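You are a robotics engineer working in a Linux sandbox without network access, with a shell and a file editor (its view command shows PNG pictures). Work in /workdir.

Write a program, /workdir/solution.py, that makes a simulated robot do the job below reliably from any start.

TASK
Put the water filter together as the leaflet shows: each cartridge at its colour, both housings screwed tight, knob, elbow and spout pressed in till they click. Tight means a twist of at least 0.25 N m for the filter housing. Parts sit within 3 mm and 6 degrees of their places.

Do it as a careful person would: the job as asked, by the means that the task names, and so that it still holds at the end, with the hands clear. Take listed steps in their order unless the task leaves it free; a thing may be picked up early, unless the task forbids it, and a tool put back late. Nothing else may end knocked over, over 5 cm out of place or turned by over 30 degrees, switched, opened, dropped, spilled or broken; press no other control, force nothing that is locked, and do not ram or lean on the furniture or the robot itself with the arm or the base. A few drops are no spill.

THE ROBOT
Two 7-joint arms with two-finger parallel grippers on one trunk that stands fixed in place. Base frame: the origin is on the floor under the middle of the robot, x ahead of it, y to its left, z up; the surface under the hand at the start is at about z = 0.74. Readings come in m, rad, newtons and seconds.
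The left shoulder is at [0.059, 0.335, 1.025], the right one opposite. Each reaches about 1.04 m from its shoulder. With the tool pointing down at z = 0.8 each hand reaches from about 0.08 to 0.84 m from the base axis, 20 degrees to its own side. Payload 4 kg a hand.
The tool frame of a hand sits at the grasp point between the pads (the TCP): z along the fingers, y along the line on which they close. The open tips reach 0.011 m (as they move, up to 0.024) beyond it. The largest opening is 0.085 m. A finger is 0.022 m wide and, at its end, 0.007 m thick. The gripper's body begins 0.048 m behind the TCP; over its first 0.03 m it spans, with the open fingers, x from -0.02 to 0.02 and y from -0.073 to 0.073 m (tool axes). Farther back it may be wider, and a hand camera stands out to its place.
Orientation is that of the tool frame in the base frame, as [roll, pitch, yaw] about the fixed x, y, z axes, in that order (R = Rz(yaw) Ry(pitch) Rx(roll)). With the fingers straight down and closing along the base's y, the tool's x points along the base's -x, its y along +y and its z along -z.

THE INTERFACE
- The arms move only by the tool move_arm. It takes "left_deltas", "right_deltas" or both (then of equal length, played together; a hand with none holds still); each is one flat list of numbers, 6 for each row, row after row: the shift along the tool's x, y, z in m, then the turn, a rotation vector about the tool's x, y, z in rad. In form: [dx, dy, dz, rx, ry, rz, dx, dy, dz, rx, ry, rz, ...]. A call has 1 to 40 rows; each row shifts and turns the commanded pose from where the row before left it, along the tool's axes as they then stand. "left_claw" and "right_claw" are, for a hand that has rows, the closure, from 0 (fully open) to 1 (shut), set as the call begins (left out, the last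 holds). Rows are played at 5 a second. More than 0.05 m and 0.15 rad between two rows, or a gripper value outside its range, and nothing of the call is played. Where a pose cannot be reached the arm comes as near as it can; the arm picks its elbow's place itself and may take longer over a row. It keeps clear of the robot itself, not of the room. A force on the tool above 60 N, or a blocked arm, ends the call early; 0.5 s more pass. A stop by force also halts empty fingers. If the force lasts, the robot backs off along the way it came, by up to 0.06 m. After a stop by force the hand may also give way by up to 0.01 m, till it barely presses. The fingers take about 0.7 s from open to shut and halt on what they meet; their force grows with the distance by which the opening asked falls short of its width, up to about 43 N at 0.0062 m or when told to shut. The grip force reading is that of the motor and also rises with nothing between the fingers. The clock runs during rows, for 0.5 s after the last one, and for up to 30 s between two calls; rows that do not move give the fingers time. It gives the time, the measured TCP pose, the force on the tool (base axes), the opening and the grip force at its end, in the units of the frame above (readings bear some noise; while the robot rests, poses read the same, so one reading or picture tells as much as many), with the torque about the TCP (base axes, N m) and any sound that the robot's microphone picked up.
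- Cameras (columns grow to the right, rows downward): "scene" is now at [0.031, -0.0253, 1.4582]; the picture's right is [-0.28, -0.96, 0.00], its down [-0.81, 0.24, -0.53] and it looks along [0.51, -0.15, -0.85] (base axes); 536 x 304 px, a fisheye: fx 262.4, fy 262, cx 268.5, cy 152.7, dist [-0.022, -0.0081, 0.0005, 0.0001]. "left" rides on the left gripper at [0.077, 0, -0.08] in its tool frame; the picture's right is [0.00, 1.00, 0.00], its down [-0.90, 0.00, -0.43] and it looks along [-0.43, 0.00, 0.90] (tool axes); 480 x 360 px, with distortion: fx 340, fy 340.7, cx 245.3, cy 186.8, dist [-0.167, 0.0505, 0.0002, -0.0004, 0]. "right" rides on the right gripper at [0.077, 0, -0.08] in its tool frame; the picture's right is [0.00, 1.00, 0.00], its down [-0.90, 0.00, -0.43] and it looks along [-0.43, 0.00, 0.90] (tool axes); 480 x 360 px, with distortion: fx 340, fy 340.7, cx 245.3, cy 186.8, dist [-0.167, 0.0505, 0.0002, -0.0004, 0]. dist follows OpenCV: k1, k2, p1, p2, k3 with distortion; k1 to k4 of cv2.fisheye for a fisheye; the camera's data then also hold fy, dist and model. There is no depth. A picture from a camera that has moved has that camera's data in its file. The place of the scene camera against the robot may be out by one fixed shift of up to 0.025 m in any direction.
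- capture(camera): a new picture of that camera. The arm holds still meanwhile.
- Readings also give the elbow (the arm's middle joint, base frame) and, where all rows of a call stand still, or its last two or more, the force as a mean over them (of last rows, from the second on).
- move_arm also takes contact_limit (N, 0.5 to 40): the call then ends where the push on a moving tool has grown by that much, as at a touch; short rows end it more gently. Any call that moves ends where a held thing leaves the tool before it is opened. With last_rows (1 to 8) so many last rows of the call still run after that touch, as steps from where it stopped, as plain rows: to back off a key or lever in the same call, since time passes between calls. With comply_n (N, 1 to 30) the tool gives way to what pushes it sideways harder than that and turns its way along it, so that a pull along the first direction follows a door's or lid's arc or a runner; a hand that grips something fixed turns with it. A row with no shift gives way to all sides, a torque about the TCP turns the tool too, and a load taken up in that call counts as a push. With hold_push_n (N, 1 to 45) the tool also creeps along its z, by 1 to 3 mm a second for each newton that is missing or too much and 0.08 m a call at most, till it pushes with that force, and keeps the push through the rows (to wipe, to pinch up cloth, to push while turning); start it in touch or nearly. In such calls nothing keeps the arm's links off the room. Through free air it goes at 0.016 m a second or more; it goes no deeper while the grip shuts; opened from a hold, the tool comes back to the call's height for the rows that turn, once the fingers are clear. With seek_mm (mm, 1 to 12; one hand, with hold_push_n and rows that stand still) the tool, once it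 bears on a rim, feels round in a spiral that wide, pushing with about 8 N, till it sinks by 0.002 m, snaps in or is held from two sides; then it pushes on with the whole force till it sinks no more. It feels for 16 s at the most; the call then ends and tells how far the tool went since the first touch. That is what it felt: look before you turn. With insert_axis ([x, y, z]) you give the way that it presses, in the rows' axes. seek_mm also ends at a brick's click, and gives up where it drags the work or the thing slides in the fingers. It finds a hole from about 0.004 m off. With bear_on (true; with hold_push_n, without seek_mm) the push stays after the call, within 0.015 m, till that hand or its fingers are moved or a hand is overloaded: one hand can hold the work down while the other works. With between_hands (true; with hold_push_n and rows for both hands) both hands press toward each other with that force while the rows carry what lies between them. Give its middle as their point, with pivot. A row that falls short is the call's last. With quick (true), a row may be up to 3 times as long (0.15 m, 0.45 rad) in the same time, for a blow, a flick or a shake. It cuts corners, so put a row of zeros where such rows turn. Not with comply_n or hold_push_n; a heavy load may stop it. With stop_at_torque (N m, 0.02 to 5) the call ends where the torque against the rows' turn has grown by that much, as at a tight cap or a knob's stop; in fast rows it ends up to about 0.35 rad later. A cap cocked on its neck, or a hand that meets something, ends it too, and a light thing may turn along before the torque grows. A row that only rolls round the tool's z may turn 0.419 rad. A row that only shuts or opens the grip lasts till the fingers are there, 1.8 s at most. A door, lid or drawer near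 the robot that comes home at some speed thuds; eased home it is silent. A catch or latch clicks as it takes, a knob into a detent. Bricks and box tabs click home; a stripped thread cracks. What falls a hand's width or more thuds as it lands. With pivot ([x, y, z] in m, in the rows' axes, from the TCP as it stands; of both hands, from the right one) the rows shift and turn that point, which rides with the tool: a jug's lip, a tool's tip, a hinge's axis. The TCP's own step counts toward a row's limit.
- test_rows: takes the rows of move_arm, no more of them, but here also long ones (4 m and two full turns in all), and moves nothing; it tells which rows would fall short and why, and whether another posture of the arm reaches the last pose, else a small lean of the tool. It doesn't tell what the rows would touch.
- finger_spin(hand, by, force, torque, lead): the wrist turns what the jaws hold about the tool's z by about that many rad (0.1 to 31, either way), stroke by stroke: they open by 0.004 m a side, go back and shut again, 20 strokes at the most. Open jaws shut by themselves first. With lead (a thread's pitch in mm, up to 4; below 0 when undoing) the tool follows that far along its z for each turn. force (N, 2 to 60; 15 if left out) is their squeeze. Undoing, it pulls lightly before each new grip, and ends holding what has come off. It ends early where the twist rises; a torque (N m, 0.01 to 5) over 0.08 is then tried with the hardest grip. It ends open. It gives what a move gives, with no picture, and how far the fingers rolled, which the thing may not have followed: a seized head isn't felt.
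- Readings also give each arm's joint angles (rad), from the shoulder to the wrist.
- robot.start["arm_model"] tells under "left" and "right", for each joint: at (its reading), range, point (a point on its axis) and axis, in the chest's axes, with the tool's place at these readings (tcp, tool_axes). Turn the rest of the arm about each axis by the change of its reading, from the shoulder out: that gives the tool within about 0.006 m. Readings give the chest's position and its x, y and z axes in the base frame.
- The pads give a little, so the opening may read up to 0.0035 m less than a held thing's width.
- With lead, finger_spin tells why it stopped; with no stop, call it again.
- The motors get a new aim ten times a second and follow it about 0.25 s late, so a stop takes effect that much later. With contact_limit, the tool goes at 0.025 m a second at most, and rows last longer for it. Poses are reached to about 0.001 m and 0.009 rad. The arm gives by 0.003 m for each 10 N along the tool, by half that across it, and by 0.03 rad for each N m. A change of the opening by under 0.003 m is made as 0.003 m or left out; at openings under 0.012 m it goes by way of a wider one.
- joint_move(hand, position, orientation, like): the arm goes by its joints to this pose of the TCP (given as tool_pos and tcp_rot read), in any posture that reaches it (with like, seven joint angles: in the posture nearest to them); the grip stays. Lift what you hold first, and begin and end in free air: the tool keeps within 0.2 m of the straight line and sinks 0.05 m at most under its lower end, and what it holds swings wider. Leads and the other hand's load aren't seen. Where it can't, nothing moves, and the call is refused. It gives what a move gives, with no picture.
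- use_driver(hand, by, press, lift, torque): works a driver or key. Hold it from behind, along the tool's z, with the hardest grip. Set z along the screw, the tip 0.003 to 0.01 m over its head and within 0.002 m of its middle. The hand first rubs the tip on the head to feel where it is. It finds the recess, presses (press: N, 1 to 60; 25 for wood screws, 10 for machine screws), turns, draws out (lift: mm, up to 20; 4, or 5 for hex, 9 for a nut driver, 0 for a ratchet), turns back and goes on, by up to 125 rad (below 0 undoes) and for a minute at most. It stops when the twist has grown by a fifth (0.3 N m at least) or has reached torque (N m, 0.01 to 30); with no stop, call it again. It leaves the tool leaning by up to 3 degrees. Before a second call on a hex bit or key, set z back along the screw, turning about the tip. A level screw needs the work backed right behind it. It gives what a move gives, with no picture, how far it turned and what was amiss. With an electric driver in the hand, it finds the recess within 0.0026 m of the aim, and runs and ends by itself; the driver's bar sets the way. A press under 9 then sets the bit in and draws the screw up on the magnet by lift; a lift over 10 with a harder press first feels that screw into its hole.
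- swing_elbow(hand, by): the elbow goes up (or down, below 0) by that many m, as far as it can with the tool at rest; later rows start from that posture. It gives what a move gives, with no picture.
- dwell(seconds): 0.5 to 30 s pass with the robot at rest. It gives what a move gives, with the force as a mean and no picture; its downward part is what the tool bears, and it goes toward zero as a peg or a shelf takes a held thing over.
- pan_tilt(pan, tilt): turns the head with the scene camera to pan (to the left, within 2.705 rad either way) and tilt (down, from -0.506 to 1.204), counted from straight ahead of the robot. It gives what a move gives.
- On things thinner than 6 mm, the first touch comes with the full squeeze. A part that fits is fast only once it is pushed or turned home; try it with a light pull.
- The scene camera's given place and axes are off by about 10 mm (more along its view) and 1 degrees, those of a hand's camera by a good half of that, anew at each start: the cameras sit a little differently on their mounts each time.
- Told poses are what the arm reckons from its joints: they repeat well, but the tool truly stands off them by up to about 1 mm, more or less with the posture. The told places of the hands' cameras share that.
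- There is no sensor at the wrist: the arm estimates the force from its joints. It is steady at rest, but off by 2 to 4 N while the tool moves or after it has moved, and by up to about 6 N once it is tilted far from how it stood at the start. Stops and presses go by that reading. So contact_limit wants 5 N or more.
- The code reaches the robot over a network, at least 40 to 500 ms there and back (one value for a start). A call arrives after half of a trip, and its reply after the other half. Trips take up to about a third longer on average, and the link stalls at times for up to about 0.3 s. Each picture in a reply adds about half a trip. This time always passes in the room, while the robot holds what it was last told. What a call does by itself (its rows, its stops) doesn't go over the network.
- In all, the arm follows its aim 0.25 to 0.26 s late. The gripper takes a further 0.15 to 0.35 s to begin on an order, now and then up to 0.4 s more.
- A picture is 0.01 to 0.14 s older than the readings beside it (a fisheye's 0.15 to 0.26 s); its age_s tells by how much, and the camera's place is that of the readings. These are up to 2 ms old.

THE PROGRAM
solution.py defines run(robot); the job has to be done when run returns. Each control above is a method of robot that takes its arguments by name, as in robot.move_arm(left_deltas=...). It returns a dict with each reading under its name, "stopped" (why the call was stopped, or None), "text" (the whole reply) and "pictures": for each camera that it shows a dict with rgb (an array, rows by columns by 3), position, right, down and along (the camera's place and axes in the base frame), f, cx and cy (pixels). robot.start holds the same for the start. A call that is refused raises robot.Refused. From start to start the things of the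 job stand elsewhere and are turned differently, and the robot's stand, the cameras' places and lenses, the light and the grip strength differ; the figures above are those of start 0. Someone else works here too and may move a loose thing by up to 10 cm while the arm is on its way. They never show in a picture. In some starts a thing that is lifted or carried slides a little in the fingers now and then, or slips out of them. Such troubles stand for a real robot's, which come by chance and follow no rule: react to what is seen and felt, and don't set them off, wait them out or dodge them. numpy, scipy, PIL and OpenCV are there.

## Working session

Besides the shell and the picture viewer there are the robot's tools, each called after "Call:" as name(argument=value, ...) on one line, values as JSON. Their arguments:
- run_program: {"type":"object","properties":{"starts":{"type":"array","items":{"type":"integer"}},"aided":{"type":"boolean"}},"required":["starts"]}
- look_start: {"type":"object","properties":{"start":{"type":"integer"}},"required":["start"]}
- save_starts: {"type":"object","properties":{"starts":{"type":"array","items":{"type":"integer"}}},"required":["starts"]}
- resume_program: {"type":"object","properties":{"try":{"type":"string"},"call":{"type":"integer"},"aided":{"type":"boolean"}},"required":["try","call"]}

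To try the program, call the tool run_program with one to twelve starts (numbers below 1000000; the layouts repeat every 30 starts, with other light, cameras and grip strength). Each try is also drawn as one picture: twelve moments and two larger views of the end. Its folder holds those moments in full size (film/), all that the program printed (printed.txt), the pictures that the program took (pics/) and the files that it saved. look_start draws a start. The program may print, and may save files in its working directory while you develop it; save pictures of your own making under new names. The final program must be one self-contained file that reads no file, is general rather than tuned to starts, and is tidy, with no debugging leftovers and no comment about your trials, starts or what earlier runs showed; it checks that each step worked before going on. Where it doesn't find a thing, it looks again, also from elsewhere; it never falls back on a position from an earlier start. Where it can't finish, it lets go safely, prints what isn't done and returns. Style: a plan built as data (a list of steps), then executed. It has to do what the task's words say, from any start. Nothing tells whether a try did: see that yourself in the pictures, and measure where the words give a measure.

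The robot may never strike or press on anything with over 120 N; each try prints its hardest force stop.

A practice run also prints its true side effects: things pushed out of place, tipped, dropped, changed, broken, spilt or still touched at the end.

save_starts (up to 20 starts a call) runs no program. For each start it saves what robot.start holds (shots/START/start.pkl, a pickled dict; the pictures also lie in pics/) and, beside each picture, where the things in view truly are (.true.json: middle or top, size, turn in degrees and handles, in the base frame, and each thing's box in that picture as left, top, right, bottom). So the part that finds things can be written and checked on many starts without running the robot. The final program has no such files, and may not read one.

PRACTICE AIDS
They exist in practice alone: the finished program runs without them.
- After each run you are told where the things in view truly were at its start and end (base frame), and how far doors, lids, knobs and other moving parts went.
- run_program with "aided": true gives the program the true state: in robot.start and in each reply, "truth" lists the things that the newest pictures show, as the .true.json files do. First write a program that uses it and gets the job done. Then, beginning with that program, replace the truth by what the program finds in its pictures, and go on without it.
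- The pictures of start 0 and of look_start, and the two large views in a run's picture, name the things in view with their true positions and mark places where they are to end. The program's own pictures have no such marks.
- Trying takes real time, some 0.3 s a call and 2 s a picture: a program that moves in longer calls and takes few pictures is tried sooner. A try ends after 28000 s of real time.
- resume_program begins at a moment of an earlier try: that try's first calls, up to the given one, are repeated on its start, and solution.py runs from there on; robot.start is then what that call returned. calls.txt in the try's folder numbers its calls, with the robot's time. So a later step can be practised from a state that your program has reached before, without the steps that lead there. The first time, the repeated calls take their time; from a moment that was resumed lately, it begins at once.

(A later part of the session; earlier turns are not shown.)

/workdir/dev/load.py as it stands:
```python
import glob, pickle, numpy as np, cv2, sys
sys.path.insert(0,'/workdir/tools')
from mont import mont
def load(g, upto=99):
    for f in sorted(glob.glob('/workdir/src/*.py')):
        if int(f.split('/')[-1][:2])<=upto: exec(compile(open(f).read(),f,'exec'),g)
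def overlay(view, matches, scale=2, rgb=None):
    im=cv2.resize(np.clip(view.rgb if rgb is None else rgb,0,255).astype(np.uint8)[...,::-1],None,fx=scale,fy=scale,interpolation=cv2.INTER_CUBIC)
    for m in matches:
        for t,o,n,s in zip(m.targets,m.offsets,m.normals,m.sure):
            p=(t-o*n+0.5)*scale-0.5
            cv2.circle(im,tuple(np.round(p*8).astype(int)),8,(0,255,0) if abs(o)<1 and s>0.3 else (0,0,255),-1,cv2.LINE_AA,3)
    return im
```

Call:
run_program(starts=[211,212,217,222,228,230,231,233,238,239], aided=true)

```text
start 211: the program ran to its end; ended at 1512 s after 698 calls; force stops 0; side effects: none; picture: runs/020_start211/film.png
truly, at the start (base frame, m): sealing ring middle [0.749, -0.315, 0.761], turned 90.0 degrees; pleated cartridge middle [0.685, -0.251, 0.798], turned -35.0 degrees; centring ring middle [0.552, -0.106, 0.756], turned 78.0 degrees; sealing ring middle [0.749, -0.23, 0.761], turned 90.0 degrees; resin cartridge middle [0.59, -0.397, 0.783], turned 164.0 degrees; centring ring middle [0.824, -0.286, 0.744], turned 0.0 degrees; filter housing middle [0.574, 0.115, 0.808], turned 90.0 degrees; filter housing middle [0.503, 0.222, 0.773], turned -144.0 degrees; swan neck spout middle [0.674, 0.15, 0.817], turned 90.0 degrees; inlet elbow middle [0.809, 0.136, 0.754], turned -162.0 degrees; valve knob middle [0.754, 0.158, 0.762], turned 69.0 degrees; water filter leaflet middle [0.394, -0.06, 0.873], turned 90.0 degrees; filter base middle [0.639, -0.06, 0.784], turned 90.0 degrees; filter parts board middle [0.659, -0.06, 0.754], turned 90.0 degrees; teal t-shirt middle [0.543, -0.529, 0.776], its own corners (two of the hem, then the upper outer ends) [[0.539, -0.449, 0.745], [0.547, -0.522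, 0.745], [0.445, -0.578, 0.745], [0.62, -0.474, 0.745]], the middle of its top edge [0.52, -0.613, 0.749], 21% lying open; ironing tray middle [0.534, -0.525, 0.755], turned 180.0 degrees
truly, at the end (base frame, m): pleated cartridge middle [0.628, -0.104, 0.844], turned -14.0 degrees; centring ring middle [0.629, -0.014, 0.884], turned 101.0 degrees; resin cartridge middle [0.628, -0.014, 0.844], turned -151.0 degrees; centring ring middle [0.629, -0.104, 0.884], turned -3.0 degrees; filter housing middle [0.628, -0.104, 0.844], turned 57.0 degrees; filter housing middle [0.628, -0.014, 0.844], turned 6.0 degrees; swan neck spout middle [0.621, 0.068, 0.85], turned 91.0 degrees; inlet elbow middle [0.628, -0.172, 0.808], turned 91.0 degrees; valve knob middle [0.669, 0.046, 0.8], turned 43.0 degrees; teal t-shirt middle [0.543, -0.529, 0.776], its own corners (two of the hem, then the upper outer ends) [[0.539, -0.449, 0.745], [0.547, -0.522, 0.745], [0.445, -0.578, 0.745], [0.62, -0.474, 0.745]], the middle of its top edge [0.52, -0.613, 0.749], 21% lying open; ironing tray middle [0.534, -0.525, 0.755], turned 180.0 degrees
elbow clicked into the blue port: the inlet elbow is not where it was
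elbow clicked into the blue port: the left hand closed to 0 mm, not to 42 mm
spout clicked into the chrome port: the swan neck spout is not home
spout clicked into the chrome port: the swan neck spout is not home
spout clicked into the chrome port: the swan neck spout is not home
spout clicked into the chrome port: the swan neck spout is not home
spout clicked into the chrome port: the swan neck spout is not home
spout clicked into the chrome port: the swan neck spout is not home
spout clicked into the chrome port: the swan neck spout is not home
spout clicked into the chrome port: the swan neck spout is not home
end 1512.1 calls 698 pics 170 cpu 328

start 212: the program ran to its end; ended at 1814 s after 838 calls; force stops 0; side effects: none; picture: runs/020_start212/film.png
truly, at the start (base frame, m): sealing ring middle [0.749, -0.365, 0.761], turned 90.0 degrees; pleated cartridge middle [0.621, -0.343, 0.798], turned 93.0 degrees; centring ring middle [0.537, -0.355, 0.756], turned 57.0 degrees; sealing ring middle [0.749, -0.28, 0.761], turned 90.0 degrees; resin cartridge middle [0.662, -0.406, 0.798], turned 94.0 degrees; centring ring middle [0.751, -0.21, 0.756], turned -22.0 degrees; filter housing middle [0.603, 0.078, 0.777], turned -157.0 degrees; filter housing middle [0.51, 0.156, 0.775], turned 112.0 degrees; swan neck spout middle [0.674, 0.1, 0.817], turned 90.0 degrees; inlet elbow middle [0.801, 0.063, 0.757], turned 119.0 degrees; valve knob middle [0.776, 0.148, 0.762], turned 3.0 degrees; teal t-shirt middle [0.543, -0.578, 0.776], its own corners (two of the hem, then the upper outer ends) [[0.539, -0.499, 0.745], [0.547, -0.571, 0.745], [0.445, -0.627, 0.745], [0.62, -0.523, 0.745]], the middle of its top edge [0.52, -0.662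, 0.749], 21% lying open; ironing tray middle [0.534, -0.575, 0.755], turned 180.0 degrees; water filter leaflet middle [0.394, -0.11, 0.873], turned 90.0 degrees; filter base middle [0.639, -0.11, 0.784], turned 90.0 degrees; filter parts board middle [0.659, -0.11, 0.754], turned 90.0 degrees
truly, at the end (base frame, m): pleated cartridge middle [0.618, -0.163, 0.844], turned 95.0 degrees; centring ring middle [0.618, -0.162, 0.884], turned 89.0 degrees; sealing ring middle [0.606, -0.074, 0.786], turned 142.0 degrees; resin cartridge middle [0.605, -0.074, 0.844], turned 119.0 degrees; centring ring middle [0.605, -0.074, 0.884], turned -17.0 degrees; filter housing middle [0.618, -0.163, 0.844], turned 156.0 degrees; filter housing middle [0.606, -0.074, 0.844], turned -2.0 degrees; swan neck spout middle [0.587, 0.006, 0.85], turned 96.0 degrees; inlet elbow middle [0.627, -0.23, 0.808], turned 93.0 degrees; valve knob middle [0.637, -0.009, 0.8], turned 7.0 degrees; teal t-shirt middle [0.543, -0.58, 0.776], its own corners (two of the hem, then the upper outer ends) [[0.539, -0.5, 0.745], [0.546, -0.573, 0.745], [0.444, -0.628, 0.745], [0.62, -0.525, 0.745]], the middle of its top edge [0.519, -0.664, 0.749], 21% lying open; ironing tray middle [0.534, -0.576, 0.755], turned 180.0 degrees
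resin cartridge on the orange boss: the resin cartridge slipped out of the fingers
knob clicked onto the valve: the valve knob slipped out of the fingers
knob clicked onto the valve: the valve knob slipped out of the fingers
elbow clicked into the blue port: the left hand met something on its way to the inlet elbow
elbow clicked into the blue port: the right hand met something on its way to the inlet elbow
spout clicked into the chrome port: the swan neck spout is not home
end 1813.8 calls 838 pics 189 cpu 314

start 217: the program ran to its end; ended at 1538 s after 719 calls; force stops 0; side effects: none; picture: runs/020_start217/film.png
truly, at the start (base frame, m): sealing ring middle [0.749, -0.215, 0.761], turned 90.0 degrees; pleated cartridge middle [0.673, -0.177, 0.798], turned 119.0 degrees; centring ring middle [0.835, -0.169, 0.744], turned 26.0 degrees; sealing ring middle [0.749, -0.13, 0.761], turned 90.0 degrees; resin cartridge middle [0.647, -0.251, 0.798], turned -87.0 degrees; centring ring middle [0.751, 0.008, 0.756], turned -50.0 degrees; filter housing middle [0.605, 0.214, 0.777], turned 60.0 degrees; filter housing middle [0.405, 0.304, 0.766], turned 19.0 degrees; swan neck spout middle [0.674, 0.25, 0.817], turned 90.0 degrees; inlet elbow middle [0.77, 0.221, 0.76], turned 9.0 degrees; valve knob middle [0.784, 0.303, 0.762], turned -91.0 degrees; water filter leaflet middle [0.398, 0.036, 0.873], turned 91.0 degrees; filter base middle [0.639, 0.04, 0.784], turned 90.0 degrees; filter parts board middle [0.659, 0.04, 0.754], turned 90.0 degrees
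truly, at the end (base frame, m): pleated cartridge middle [0.616, -0.013, 0.844], turned 120.0 degrees; centring ring middle [0.616, -0.012, 0.884], turned 21.0 degrees; resin cartridge middle [0.62, 0.077, 0.844], turned -105.0 degrees; centring ring middle [0.62, 0.077, 0.884], turned -86.0 degrees; filter housing middle [0.62, 0.077, 0.844], turned 15.0 degrees; filter housing middle [0.616, -0.012, 0.844], turned 38.0 degrees; swan neck spout middle [0.618, 0.159, 0.85], turned 84.0 degrees; inlet elbow middle [0.613, -0.08, 0.808], turned 87.0 degrees; valve knob middle [0.663, 0.136, 0.8], turned 107.0 degrees; teal t-shirt middle [0.543, -0.428, 0.776], its own corners (two of the hem, then the upper outer ends) [[0.539, -0.349, 0.745], [0.547, -0.421, 0.745], [0.445, -0.477, 0.745], [0.62, -0.373, 0.745]], the middle of its top edge [0.52, -0.512, 0.749], 21% lying open; ironing tray middle [0.534, -0.425, 0.755], turned 180.0 degrees
centring ring on the pleated cartridge: the right arm was stopped: stopped in row 1 (right hand): the held thing left the tool; the commanded pose is now the measured one
housing screwed over the pleated cartridge: the filter housing has shifted in the fingers
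housing screwed over the resin cartridge: the left hand met something on its way to the filter housing
end 1537.5 calls 719 pics 173 cpu 307

start 222: the program ran to its end; ended at 1946 s after 800 calls; force stops 0; side effects: none; picture: runs/020_start222/film.png
truly, at the start (base frame, m): sealing ring middle [0.749, -0.165, 0.761], turned 90.0 degrees; pleated cartridge middle [0.643, -0.131, 0.798], turned 44.0 degrees; centring ring middle [0.539, -0.209, 0.756], turned 111.0 degrees; sealing ring middle [0.749, -0.08, 0.761], turned 90.0 degrees; resin cartridge middle [0.607, -0.246, 0.781], turned 11.0 degrees; centring ring middle [0.766, 0.074, 0.756], turned -73.0 degrees; filter housing middle [0.592, 0.268, 0.777], turned -85.0 degrees; filter housing middle [0.526, 0.345, 0.777], turned -3.0 degrees; swan neck spout middle [0.674, 0.3, 0.817], turned 90.0 degrees; inlet elbow middle [0.807, 0.306, 0.752], turned -43.0 degrees; valve knob middle [0.739, 0.33, 0.762], turned 59.0 degrees; water filter leaflet middle [0.38, 0.093, 0.873], turned 90.0 degrees; teal t-shirt middle [0.543, -0.379, 0.776], its own corners (two of the hem, then the upper outer ends) [[0.539, -0.299, 0.745], [0.547, -0.372, 0.745], [0.445, -0.428, 0.745], [0.62, -0.324, 0.745]], the middle of its top edge [0.52, -0.463, 0.749], 21% lying open; filter base middle [0.639, 0.09, 0.784], turned 90.0 degrees; ironing tray middle [0.534, -0.375, 0.755], turned 180.0 degrees; filter parts board middle [0.659, 0.09, 0.754], turned 90.0 degrees
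truly, at the end (base frame, m): sealing ring middle [0.615, 0.035, 0.786], turned 126.0 degrees; pleated cartridge middle [0.615, 0.035, 0.844], turned 37.0 degrees; centring ring middle [0.615, 0.035, 0.884], turned -125.0 degrees; resin cartridge middle [0.6, 0.123, 0.844], turned 97.0 degrees; centring ring middle [0.6, 0.122, 0.884], turned -102.0 degrees; filter housing middle [0.615, 0.034, 0.844], turned -174.0 degrees; filter housing middle [0.601, 0.123, 0.844], turned 6.0 degrees; swan neck spout middle [0.58, 0.202, 0.85], turned 97.0 degrees; inlet elbow middle [0.626, -0.033, 0.808], turned 99.0 degrees; valve knob middle [0.63, 0.189, 0.8], turned -61.0 degrees; teal t-shirt middle [0.543, -0.379, 0.776], its own corners (two of the hem, then the upper outer ends) [[0.539, -0.299, 0.745], [0.547, -0.372, 0.745], [0.445, -0.428, 0.745], [0.62, -0.324, 0.745]], the middle of its top edge [0.52, -0.463, 0.749], 21% lying open; ironing tray middle [0.534, -0.376, 0.755], turned 180.0 degrees
sealing ring round the white boss: the sealing ring is not home
sealing ring round the orange boss: the right arm was stopped: stopped in row 3 (right hand): the arm was blocked (hand on something outside); the commanded pose is now the measured one
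centring ring on the pleated cartridge: the right arm was stopped: stopped in row 1 (right hand): the held thing left the tool; the commanded pose is now the measured one
elbow clicked into the blue port: the left hand closed to 0 mm, not to 42 mm
elbow clicked into the blue port: the inlet elbow is not home
end 1946.0 calls 800 pics 191 cpu 327

start 228: the program ran to its end; ended at 1574 s after 735 calls; force stops 0; side effects: none; picture: runs/020_start228/film.png
truly, at the start (base frame, m): sealing ring middle [0.749, -0.265, 0.761], turned 90.0 degrees; pleated cartridge middle [0.61, -0.218, 0.798], turned -122.0 degrees; centring ring middle [0.783, -0.118, 0.756], turned -90.0 degrees; sealing ring middle [0.749, -0.18, 0.761], turned 90.0 degrees; resin cartridge middle [0.681, -0.293, 0.798], turned 130.0 degrees; centring ring middle [0.562, -0.313, 0.755], turned -109.0 degrees; filter housing middle [0.574, 0.165, 0.808], turned 90.0 degrees; filter housing middle [0.574, 0.25, 0.808], turned 90.0 degrees; swan neck spout middle [0.674, 0.2, 0.817], turned 90.0 degrees; inlet elbow middle [0.816, 0.201, 0.752], turned -21.0 degrees; valve knob middle [0.73, 0.251, 0.762], turned -77.0 degrees; water filter leaflet middle [0.398, -0.026, 0.873], turned 92.0 degrees; filter base middle [0.639, -0.01, 0.784], turned 90.0 degrees; filter parts board middle [0.659, -0.01, 0.754], turned 90.0 degrees; teal t-shirt middle [0.543, -0.478, 0.776], its own corners (two of the hem, then the upper outer ends) [[0.539, -0.399, 0.745], [0.547, -0.471, 0.745], [0.445, -0.527, 0.745], [0.62, -0.423, 0.745]], the middle of its top edge [0.52, -0.562, 0.749], 21% lying open
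truly, at the end (base frame, m): pleated cartridge middle [0.628, -0.054, 0.844], turned -125.0 degrees; centring ring middle [0.629, 0.036, 0.884], turned -78.0 degrees; sealing ring middle [0.629, 0.036, 0.786], turned 115.0 degrees; resin cartridge middle [0.629, 0.036, 0.844], turned 127.0 degrees; centring ring middle [0.629, -0.053, 0.884], turned -9.0 degrees; filter housing middle [0.628, -0.054, 0.844], turned 59.0 degrees; filter housing middle [0.629, 0.036, 0.844], turned 78.0 degrees; swan neck spout middle [0.622, 0.118, 0.85], turned 88.0 degrees; inlet elbow middle [0.628, -0.122, 0.808], turned 88.0 degrees; valve knob middle [0.669, 0.096, 0.8], turned -93.0 degrees; teal t-shirt middle [0.543, -0.478, 0.776], its own corners (two of the hem, then the upper outer ends) [[0.539, -0.399, 0.745], [0.547, -0.471, 0.745], [0.445, -0.527, 0.745], [0.62, -0.423, 0.745]], the middle of its top edge [0.52, -0.562, 0.749], 21% lying open; ironing tray middle [0.534, -0.475, 0.755], turned 180.0 degrees
sealing ring round the white boss: the sealing ring slipped out of the fingers
end 1574.0 calls 735 pics 163 cpu 323

start 230: the program ran to its end; ended at 1276 s after 629 calls; force stops 0; side effects: none; picture: runs/020_start230/film.png
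truly, at the start (base frame, m): sealing ring middle [0.749, -0.365, 0.761], turned 90.0 degrees; pleated cartridge middle [0.664, -0.28, 0.798], turned 90.0 degrees; centring ring middle [0.659, -0.413, 0.755], turned -84.0 degrees; sealing ring middle [0.749, -0.28, 0.761], turned 90.0 degrees; resin cartridge middle [0.656, -0.333, 0.798], turned 65.0 degrees; centring ring middle [0.545, -0.069, 0.756], turned 11.0 degrees; filter housing middle [0.574, 0.065, 0.808], turned 90.0 degrees; filter housing middle [0.548, 0.149, 0.777], turned -15.0 degrees; swan neck spout middle [0.674, 0.1, 0.817], turned 90.0 degrees; inlet elbow middle [0.728, 0.11, 0.76], turned -48.0 degrees; valve knob middle [0.778, 0.168, 0.762], turned 119.0 degrees; water filter leaflet middle [0.39, -0.133, 0.873], turned 89.0 degrees; filter base middle [0.639, -0.11, 0.784], turned 90.0 degrees; teal t-shirt middle [0.543, -0.578, 0.776], its own corners (two of the hem, then the upper outer ends) [[0.539, -0.499, 0.745], [0.547, -0.571, 0.745], [0.445, -0.627, 0.745], [0.62, -0.523, 0.745]], the middle of its top edge [0.52, -0.662, 0.749], 21% lying open; ironing tray middle [0.534, -0.575, 0.755], turned 180.0 degrees; filter parts board middle [0.659, -0.11, 0.754], turned 90.0 degrees
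truly, at the end (base frame, m): pleated cartridge middle [0.628, -0.155, 0.844], turned 99.0 degrees; centring ring middle [0.628, -0.155, 0.884], turned -9.0 degrees; resin cartridge middle [0.628, -0.065, 0.844], turned 68.0 degrees; centring ring middle [0.628, -0.065, 0.884], turned 10.0 degrees; filter housing middle [0.628, -0.155, 0.844], turned 68.0 degrees; filter housing middle [0.628, -0.065, 0.844], turned 5.0 degrees; swan neck spout middle [0.62, 0.017, 0.85], turned 89.0 degrees; inlet elbow middle [0.628, -0.223, 0.808], turned 91.0 degrees; valve knob middle [0.668, -0.005, 0.8], turned 70.0 degrees; teal t-shirt middle [0.543, -0.578, 0.776], its own corners (two of the hem, then the upper outer ends) [[0.539, -0.499, 0.745], [0.547, -0.571, 0.745], [0.445, -0.627, 0.745], [0.62, -0.523, 0.745]], the middle of its top edge [0.52, -0.662, 0.749], 21% lying open; ironing tray middle [0.534, -0.575, 0.755], turned 180.0 degrees
spout clicked into the chrome port: the swan neck spout is not home
end 1276.1 calls 629 pics 144 cpu 253

start 231: the program ran to its end; ended at 1563 s after 732 calls; force stops 0; side effects: none; picture: runs/020_start231/film.png
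truly, at the start (base frame, m): sealing ring middle [0.749, -0.265, 0.761], turned 90.0 degrees; pleated cartridge middle [0.664, -0.18, 0.798], turned 90.0 degrees; centring ring middle [0.554, -0.28, 0.756], turned 19.0 degrees; sealing ring middle [0.749, -0.18, 0.761], turned 90.0 degrees; resin cartridge middle [0.682, -0.298, 0.798], turned 90.0 degrees; centring ring middle [0.604, -0.203, 0.756], turned 174.0 degrees; filter housing middle [0.541, 0.165, 0.778], turned -104.0 degrees; filter housing middle [0.597, 0.246, 0.777], turned -35.0 degrees; swan neck spout middle [0.674, 0.2, 0.817], turned 90.0 degrees; inlet elbow middle [0.741, 0.182, 0.776], turned -177.0 degrees; valve knob middle [0.817, 0.227, 0.75], turned 107.0 degrees; water filter leaflet middle [0.394, -0.01, 0.873], turned 90.0 degrees; teal t-shirt middle [0.543, -0.478, 0.776], its own corners (two of the hem, then the upper outer ends) [[0.539, -0.399, 0.745], [0.547, -0.471, 0.745], [0.445, -0.527, 0.745], [0.62, -0.423, 0.745]], the middle of its top edge [0.52, -0.562, 0.749], 21% lying open; ironing tray middle [0.534, -0.475, 0.755], turned 180.0 degrees; filter base middle [0.639, -0.01, 0.784], turned 90.0 degrees; filter parts board middle [0.659, -0.01, 0.754], turned 90.0 degrees
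truly, at the end (base frame, m): pleated cartridge middle [0.623, -0.029, 0.844], turned 94.0 degrees; centring ring middle [0.623, -0.029, 0.884], turned -2.0 degrees; sealing ring middle [0.625, 0.06, 0.786], turned 107.0 degrees; resin cartridge middle [0.625, 0.06, 0.844], turned 72.0 degrees; centring ring middle [0.625, 0.06, 0.885], turned 167.0 degrees; filter housing middle [0.625, 0.06, 0.844], turned -4.0 degrees; filter housing middle [0.623, -0.03, 0.844], turned 174.0 degrees; swan neck spout middle [0.62, 0.142, 0.85], turned 87.0 degrees; inlet elbow middle [0.621, -0.098, 0.808], turned 86.0 degrees; valve knob middle [0.666, 0.119, 0.8], turned 50.0 degrees; teal t-shirt middle [0.543, -0.478, 0.776], its own corners (two of the hem, then the upper outer ends) [[0.539, -0.399, 0.745], [0.547, -0.471, 0.745], [0.445, -0.527, 0.745], [0.62, -0.423, 0.745]], the middle of its top edge [0.52, -0.562, 0.749], 21% lying open; ironing tray middle [0.534, -0.475, 0.755], turned 180.0 degrees
pleated cartridge on the white boss: the pleated cartridge slipped out of the fingers
centring ring on the pleated cartridge: the right arm was stopped: stopped in row 2 (right hand): the held thing left the tool; the commanded pose is now the measured one
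housing screwed over the resin cartridge: the filter housing did not go in
elbow clicked into the blue port: the inlet elbow is not where it was
elbow clicked into the blue port: the left hand closed to 0 mm, not to 15 mm
spout clicked into the chrome port: the swan neck spout is not home
spout clicked into the chrome port: the swan neck spout is not home
spout clicked into the chrome port: the swan neck spout is held fast
spout clicked into the chrome port: the swan neck spout is not home
end 1563.1 calls 732 pics 175 cpu 351

start 233: the program ran to its end; ended at 1505 s after 701 calls; force stops 0; side effects: none; picture: runs/020_start233/film.png
truly, at the start (base frame, m): sealing ring middle [0.601, 0.215, 0.761], turned -90.0 degrees; pleated cartridge middle [0.686, 0.13, 0.798], turned -90.0 degrees; centring ring middle [0.489, 0.114, 0.744], turned -60.0 degrees; sealing ring middle [0.601, 0.13, 0.761], turned -90.0 degrees; resin cartridge middle [0.738, 0.297, 0.781], turned 154.0 degrees; centring ring middle [0.816, 0.205, 0.756], turned -6.0 degrees; filter housing middle [0.776, -0.215, 0.808], turned -90.0 degrees; filter housing middle [0.759, -0.303, 0.777], turned 9.0 degrees; swan neck spout middle [0.676, -0.25, 0.817], turned -90.0 degrees; inlet elbow middle [0.535, -0.224, 0.752], turned -63.0 degrees; valve knob middle [0.563, -0.315, 0.762], turned 33.0 degrees; filter base middle [0.711, -0.04, 0.784], turned -90.0 degrees; filter parts board middle [0.691, -0.04, 0.754], turned -90.0 degrees
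truly, at the end (base frame, m): pleated cartridge middle [0.716, 0.001, 0.844], turned -50.0 degrees; centring ring middle [0.713, -0.089, 0.884], turned -110.0 degrees; resin cartridge middle [0.712, -0.088, 0.844], turned 75.0 degrees; centring ring middle [0.716, 0.001, 0.884], turned -22.0 degrees; filter housing middle [0.716, 0.001, 0.844], turned -82.0 degrees; filter housing middle [0.712, -0.088, 0.844], turned 69.0 degrees; swan neck spout middle [0.718, -0.17, 0.85], turned -92.0 degrees; inlet elbow middle [0.718, 0.069, 0.808], turned -93.0 degrees; valve knob middle [0.67, -0.147, 0.8], turned -3.0 degrees
sealing ring round the orange boss: the right arm was stopped: stopped in row 3 (right hand): the arm was blocked (hand on something outside); the commanded pose is now the measured one
centring ring on the resin cartridge: the centring ring slipped out of the fingers
end 1504.5 calls 701 pics 161 cpu 304

start 238: the program ran to its end; ended at 1448 s after 678 calls; force stops 0; side effects: none; picture: runs/020_start238/film.png
truly, at the start (base frame, m): sealing ring middle [0.551, 0.265, 0.761], turned -90.0 degrees; pleated cartridge middle [0.617, 0.189, 0.798], turned 10.0 degrees; centring ring middle [0.723, 0.299, 0.756], turned -6.0 degrees; sealing ring middle [0.551, 0.18, 0.761], turned -90.0 degrees; resin cartridge middle [0.694, 0.224, 0.798], turned 51.0 degrees; centring ring middle [0.534, -0.032, 0.756], turned -178.0 degrees; filter housing middle [0.726, -0.165, 0.808], turned -90.0 degrees; filter housing middle [0.762, -0.249, 0.777], turned 128.0 degrees; swan neck spout middle [0.626, -0.2, 0.817], turned -90.0 degrees; inlet elbow middle [0.526, -0.227, 0.76], turned 30.0 degrees; valve knob middle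 [0.482, -0.275, 0.75], turned 34.0 degrees; filter base middle [0.661, 0.01, 0.784], turned -90.0 degrees; filter parts board middle [0.641, 0.01, 0.754], turned -90.0 degrees
truly, at the end (base frame, m): pleated cartridge middle [0.675, 0.055, 0.844], turned 40.0 degrees; centring ring middle [0.676, 0.054, 0.884], turned -48.0 degrees; resin cartridge middle [0.675, -0.035, 0.844], turned 47.0 degrees; centring ring middle [0.675, -0.034, 0.884], turned 123.0 degrees; filter housing middle [0.675, 0.055, 0.844], turned 166.0 degrees; filter housing middle [0.675, -0.035, 0.844], turned 41.0 degrees; swan neck spout middle [0.682, -0.116, 0.85], turned -91.0 degrees; inlet elbow middle [0.675, 0.123, 0.808], turned -89.0 degrees; valve knob middle [0.634, -0.095, 0.8], turned 38.0 degrees
sealing ring round the white boss: the sealing ring slipped out of the fingers
centring ring on the pleated cartridge: the centring ring cannot be made out in the fingers
centring ring on the pleated cartridge: the left arm was stopped: stopped in row 1 (left hand): the held thing left the tool; the commanded pose is now the measured one
end 1447.8 calls 678 pics 155 cpu 261

start 239: the program ran to its end; ended at 1549 s after 662 calls; force stops 0; side effects: none; picture: runs/020_start239/film.png
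truly, at the start (base frame, m): sealing ring middle [0.749, -0.265, 0.761], turned 90.0 degrees; pleated cartridge middle [0.664, -0.18, 0.798], turned 90.0 degrees; centring ring middle [0.597, -0.313, 0.755], turned -133.0 degrees; sealing ring middle [0.749, -0.18, 0.761], turned 90.0 degrees; resin cartridge middle [0.664, -0.304, 0.798], turned -17.0 degrees; centring ring middle [0.541, -0.098, 0.756], turned -107.0 degrees; filter housing middle [0.611, 0.226, 0.777], turned 109.0 degrees; filter housing middle [0.497, 0.243, 0.769], turned 11.0 degrees; swan neck spout middle [0.674, 0.2, 0.817], turned 90.0 degrees; inlet elbow middle [0.731, 0.213, 0.76], turned -50.0 degrees; valve knob middle [0.789, 0.243, 0.762], turned -94.0 degrees; water filter leaflet middle [0.394, -0.01, 0.873], turned 90.0 degrees; filter base middle [0.639, -0.01, 0.784], turned 90.0 degrees; teal t-shirt middle [0.543, -0.478, 0.776], its own corners (two of the hem, then the upper outer ends) [[0.539, -0.399, 0.745], [0.547, -0.471, 0.745], [0.445, -0.527, 0.745], [0.62, -0.423, 0.745]], the middle of its top edge [0.52, -0.562, 0.749], 21% lying open
truly, at the end (base frame, m): pleated cartridge middle [0.628, -0.053, 0.844], turned 94.0 degrees; centring ring middle [0.628, -0.053, 0.884], turned -45.0 degrees; resin cartridge middle [0.629, 0.037, 0.844], turned -47.0 degrees; centring ring middle [0.628, 0.037, 0.884], turned -81.0 degrees; filter housing middle [0.628, -0.053, 0.844], turned 160.0 degrees; filter housing middle [0.629, 0.037, 0.844], turned 14.0 degrees; swan neck spout middle [0.621, 0.118, 0.85], turned 89.0 degrees; inlet elbow middle [0.628, -0.121, 0.808], turned 88.0 degrees; valve knob middle [0.669, 0.097, 0.8], turned -155.0 degrees; teal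 t-shirt middle [0.543, -0.478, 0.776], its own corners (two of the hem, then the upper outer ends) [[0.539, -0.399, 0.745], [0.547, -0.471, 0.745], [0.445, -0.527, 0.745], [0.62, -0.423, 0.745]], the middle of its top edge [0.52, -0.562, 0.749], 21% lying open; ironing tray middle [0.534, -0.475, 0.755], turned 180.0 degrees
end 1548.5 calls 662 pics 148 cpu 258
```

```bash
cd /workdir; for k in 211 212 217 222 228 230 231 233 238 239; do echo "== $k"; grep "====" runs/020_start$k/log.txt | sed -e 's/ (cpu.*//' -e 's/==== //' -e 's/done: \(.\{12\}\).*/OK/' -e 's/^ *\([0-9]*\)\.[0-9]/\1/' -e 's/^\([0-9]*\) [^:]*: the/\1/' | cut -c1-60 | tr '\n' ';'; echo; done
```

```text
== 211
173 OK;216 OK;257 OK;317 OK;432 OK;552 OK;751 OK;1034 OK;1101 OK;1118 inlet elbow is not where it was;1136 left hand closed to 0 mm, not to 42 mm;1367 OK;1461 swan neck spout is not home;1467 swan neck spout is not home;1472 swan neck spout is not home;1477 swan neck spout is not home;1482 swan neck spout is not home;1487 swan neck spout is not home;1493 swan neck spout is not home;1497 swan neck spout is not home;1502 OK;
== 212
179 OK;287 OK;329 OK;351 resin cartridge slipped out of the fingers;427 OK;535 OK;690 OK;954 OK;1194 OK;1227 valve knob slipped out of the fingers;1263 valve knob slipped out of the fingers;1393 OK;1422 left hand met something on its way to the inlet elbow;1467 right hand met something on its way to the inlet elbow;1711 OK;1797 swan neck spout is not home;1802 OK;
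== 217
192 OK;235 OK;279 OK;322 OK;437 right arm was stopped: stopped in row 1 (right hand): th;445 OK;549 OK;616 filter housing has shifted in the fingers;854 OK;872 left hand met something on its way to the filter housing;1125 OK;1204 OK;1439 OK;1527 OK;
== 222
262 sealing ring is not home;289 OK;339 right arm was stopped: stopped in row 3 (right hand): th;411 OK;463 OK;527 OK;650 right arm was stopped: stopped in row 1 (right hand): th;659 OK;780 OK;1051 OK;1284 OK;1361 OK;1396 left hand closed to 0 mm, not to 42 mm;1684 inlet elbow is not home;1838 OK;1935 OK;
== 228
149 sealing ring slipped out of the fingers;201 OK;295 OK;342 OK;386 OK;506 OK;606 OK;806 OK;1053 OK;1200 OK;1458 OK;1564 OK;
== 230
163 OK;200 OK;240 OK;285 OK;402 OK;515 OK;721 OK;948 OK;1009 OK;1176 OK;1261 swan neck spout is not home;1266 OK;
== 231
177 OK;213 OK;234 pleated cartridge slipped out of the fingers;296 OK;342 OK;447 right arm was stopped: stopped in row 2 (right hand): th;451 OK;552 OK;774 OK;908 filter housing did not go in;1102 OK;1166 OK;1189 inlet elbow is not where it was;1219 left hand closed to 0 mm, not to 15 mm;1413 OK;1497 swan neck spout is not home;1503 swan neck spout is not home;1535 swan neck spout is held fast;1546 swan neck spout is not home;1546 OK;
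== 233
224 OK;269 right arm was stopped: stopped in row 3 (right hand): th;348 OK;395 OK;452 OK;554 OK;576 centring ring slipped out of the fingers;711 OK;927 OK;1173 OK;1255 OK;1414 OK;1492 OK;
== 238
166 sealing ring slipped out of the fingers;224 OK;274 OK;320 OK;365 OK;396 centring ring cannot be made out in the fingers;489 left arm was stopped: stopped in row 1 (left hand): the ;494 OK;606 OK;862 OK;1121 OK;1194 OK;1368 OK;1437 OK;
== 239
192 OK;237 OK;286 OK;336 OK;479 OK;615 OK;871 OK;1168 OK;1246 OK;1440 OK;1537 OK;
```

View /workdir/runs/020_start222/film.png

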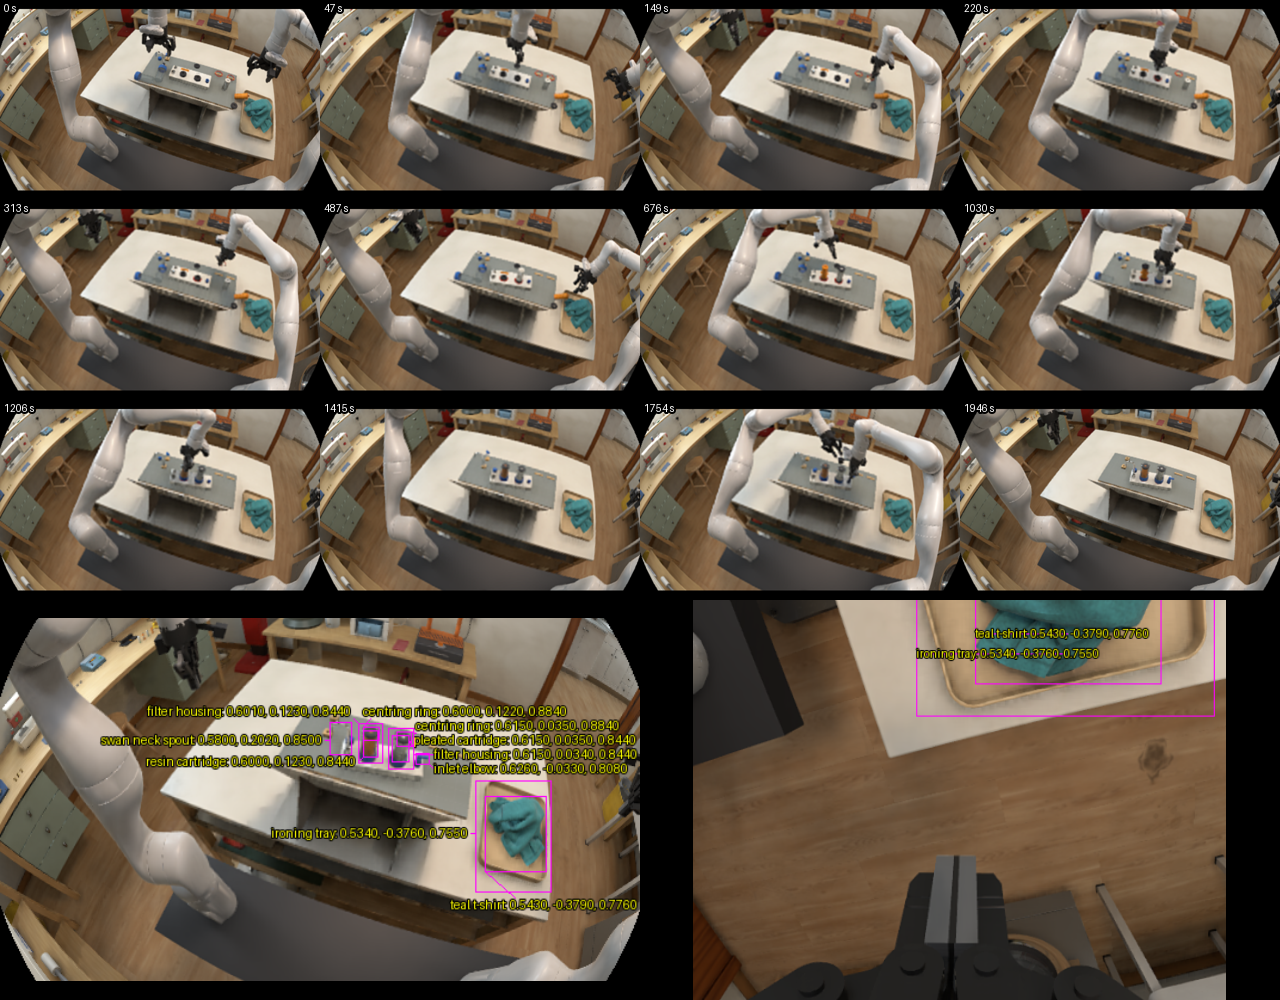

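```bash
cd /workdir; for k in 211 212 230 231; do echo "== $k"; grep -E "follow swan.*(inspect|true_up)" runs/020_start$k/log.txt | sed -e 's/follow swan neck spout//' -e 's/ true .*//' -e 's/[a-z_\/]*\(inspect\|true_up\)\/track/\1/' -e 's/ moved.*ERR/ ERR/' -e 's/  */ /g' | awk '{k=$1" "$2" "$3; s=0; for(i=1;i<=NF;i++) if($i=="share") s=$(i+1); if(k!=p){if(p)print b; p=k; m=-1} if(s>m){m=s;b=$0}} END{print b}' | cut -c1-120; done
```

```text
== 211
1433.2 true_up [150] share 0.80 n 35 ERR 0.1 -2.6 -0.6 tilt 1.4/2 yaw -2.0
1435.4 true_up [151] share 0.81 n 38 ERR 0.1 -2.7 2.6 tilt 1.1/2 yaw 0.2
1437.7 true_up [152] share 0.93 n 44 ERR 0.8 -3.3 -0.3 tilt 1.1/2 yaw -1.0
1461.8 inspect [153, 154] share 0.78 n 61 ERR -0.6 -4.6 -5.2 tilt 2.6/0 yaw 1.1
1467.0 inspect [155, 156] share 0.80 n 67 ERR -0.7 -4.3 -4.1 tilt 2.0/0 yaw 1.0
1472.3 inspect [157, 158] share 0.77 n 63 ERR 0.1 -4.7 -5.8 tilt 2.6/0 yaw -0.3
1477.8 inspect [159, 160] share 0.73 n 57 ERR -0.4 -4.5 -5.3 tilt 2.6/0 yaw 0.7
1482.7 inspect [161, 162] share 0.80 n 60 ERR -0.3 -5.2 -9.6 tilt 3.5/0 yaw 0.7
1487.8 inspect [163, 164] share 0.72 n 59 ERR -1.9 -4.7 -11.0 tilt 4.4/0 yaw -2.0
1493.0 inspect [165, 166] share 0.73 n 56 ERR -0.6 -6.2 -13.6 tilt 2.5/0 yaw -0.3
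1497.7 inspect [167, 168] share 0.79 n 62 ERR -0.3 -4.4 -4.9 tilt 2.5/0 yaw 1.0
1502.7 inspect [169, 170] share 0.76 n 62 ERR -0.6 -4.6 -4.0 tilt 2.1/0 yaw 0.7
== 212
1776.7 true_up [183] share 0.64 n 38 ERR -0.3 -3.6 -3.4 tilt 4.1/3 yaw 2.4
1778.5 true_up [184] share 0.81 n 37 ERR 0.1 -3.5 -1.4 tilt 3.2/3 yaw 0.7
1780.4 true_up [185] share 0.76 n 37 ERR 1.3 -4.5 -5.1 tilt 2.0/3 yaw 2.2
1797.2 inspect [186, 187] share 0.82 n 57 ERR -1.0 -3.9 -6.1 tilt 3.8/0 yaw 1.1
1802.7 inspect [188, 189] share 0.82 n 62 ERR -1.1 -4.6 -8.4 tilt 3.2/0 yaw 0.9
== 230
1240.0 true_up [139] share 0.88 n 56 ERR -0.4 -0.1 -1.9 tilt 1.1/1 yaw -1.2
1241.8 true_up [140] share 0.82 n 43 ERR -0.6 -2.2 -0.6 tilt 2.6/1 yaw 0.7
1261.8 inspect [141, 142] share 0.82 n 63 ERR 0.7 -0.3 -5.2 tilt 2.2/0 yaw -1.3
1266.4 inspect [143, 144] share 0.79 n 61 ERR 0.8 -0.2 -4.5 tilt 2.2/0 yaw -1.4
== 231
1474.0 true_up [162] share 0.85 n 44 ERR 0.4 -0.2 0.7 tilt 2.2/0 yaw 0.5
1476.5 true_up [163] share 0.84 n 52 ERR 0.4 0.2 -2.8 tilt 0.6/0 yaw 1.2
1497.2 inspect [164, 165] share 0.82 n 73 ERR -0.9 -1.2 -9.2 tilt 1.8/0 yaw -0.1
1503.7 inspect [166, 167] share 0.80 n 65 ERR -1.0 -0.2 -6.8 tilt 0.7/0 yaw -0.0
1509.7 inspect [168, 169] share 0.80 n 71 ERR -0.2 2.5 -6.8 tilt 3.6/0 yaw 0.3
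1546.2 inspect [172, 173] share 0.79 n 85 ERR -1.8 0.5 -4.6 tilt 1.1/0 yaw 0.3
1546.2 inspect [174, 175] share 0.82 n 101 ERR -0.4 -1.8 -3.6 tilt 1.7/0 yaw -0.4
```

```bash
cd /workdir/dev; export OMP_NUM_THREADS=1 OPENBLAS_NUM_THREADS=1; cat rl.py | head -30; python3 rl.py 020:211 swan 153 161 ; 
```

```text
"""Reloads the views and follow calls of a run."""
from load import *
load(globals(),62)
import json, os
KINDS={k.name:k for k in (BASE,BOARD,SEAL,PLEATED,RESIN,CENTRER,HOUSING,KNOB,ELBOW,SPOUT,TRAY,LEAFLET)}
MID = {'swan neck spout': mm(21.5, 0, 63), 'valve knob': mm(0, 0, 10), 'inlet elbow': mm(-8, 0, 22), 'filter base': mm(0, 0, 44)}
class Run:
    def __init__(s,name):
        s.dir=glob.glob(f'/workdir/runs/*{name.split(":")[0]}_start{name.split(":")[1]}')[0]; s.recs=[]
        with open(s.dir+'/dump.pkl','rb') as f:
            while True:
                try: s.recs.append(pickle.load(f))
                except Exception: break
        s.views={r['number']:r for r in s.recs if r['what']=='view'}; s.follows=[r for r in s.recs if r['what']=='follow']
        s.files=[f for f in sorted(glob.glob(s.dir+'/pics/*.png')) if not os.path.basename(f).startswith('000')]
        s.scene=next((r for r in s.recs if r['what']=='scene'),None); s.cams={}
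    def view(s,n,told=None,cor=None):
        r=s.views[n]; f=s.file(r); j=json.load(open(f[:-4]+'.json')); j['rgb']=cv2.imread(f)[...,::-1]
        cam=s.cams.setdefault(r['side'],Camera(j)); cam.correction=cor if cor is not None else s.scene['cor'][r['side']] if s.scene else np.eye(4)
        v=View(cam,j,r['tool'],r['hands']); v.number=n; v.side=r['side']; v.raw=j['rgb']; v.truth=r['truth']
        if told is not None: v.told=told
        return v
    def file(s,r):
        if not hasattr(s,'order'): s.order=sorted(s.files,key=lambda f:int(os.path.basename(f).split('_')[0]))
        f=s.order[r['number']-1]; assert r['side'] in f and np.abs(np.array(json.load(open(f[:-4]+'.json'))['position'])-r['told'][:3,3]).max()<2e-4
        return f
    def of(s,f): return [s.view(*v) for v in f['views']]
    def fix(s,items): return items
    def kind(s,f):
        k=KINDS[f['kind']]Traceback (most recent call last):
  File "/workdir/dev/rl.py", line 55, in <module>
    f=max([f for f in R.follows if w in f['kind'] and f['views'][-1][0]==int(n)],key=lambda f:f['share'])
ValueError: max() iterable argument is empty
```

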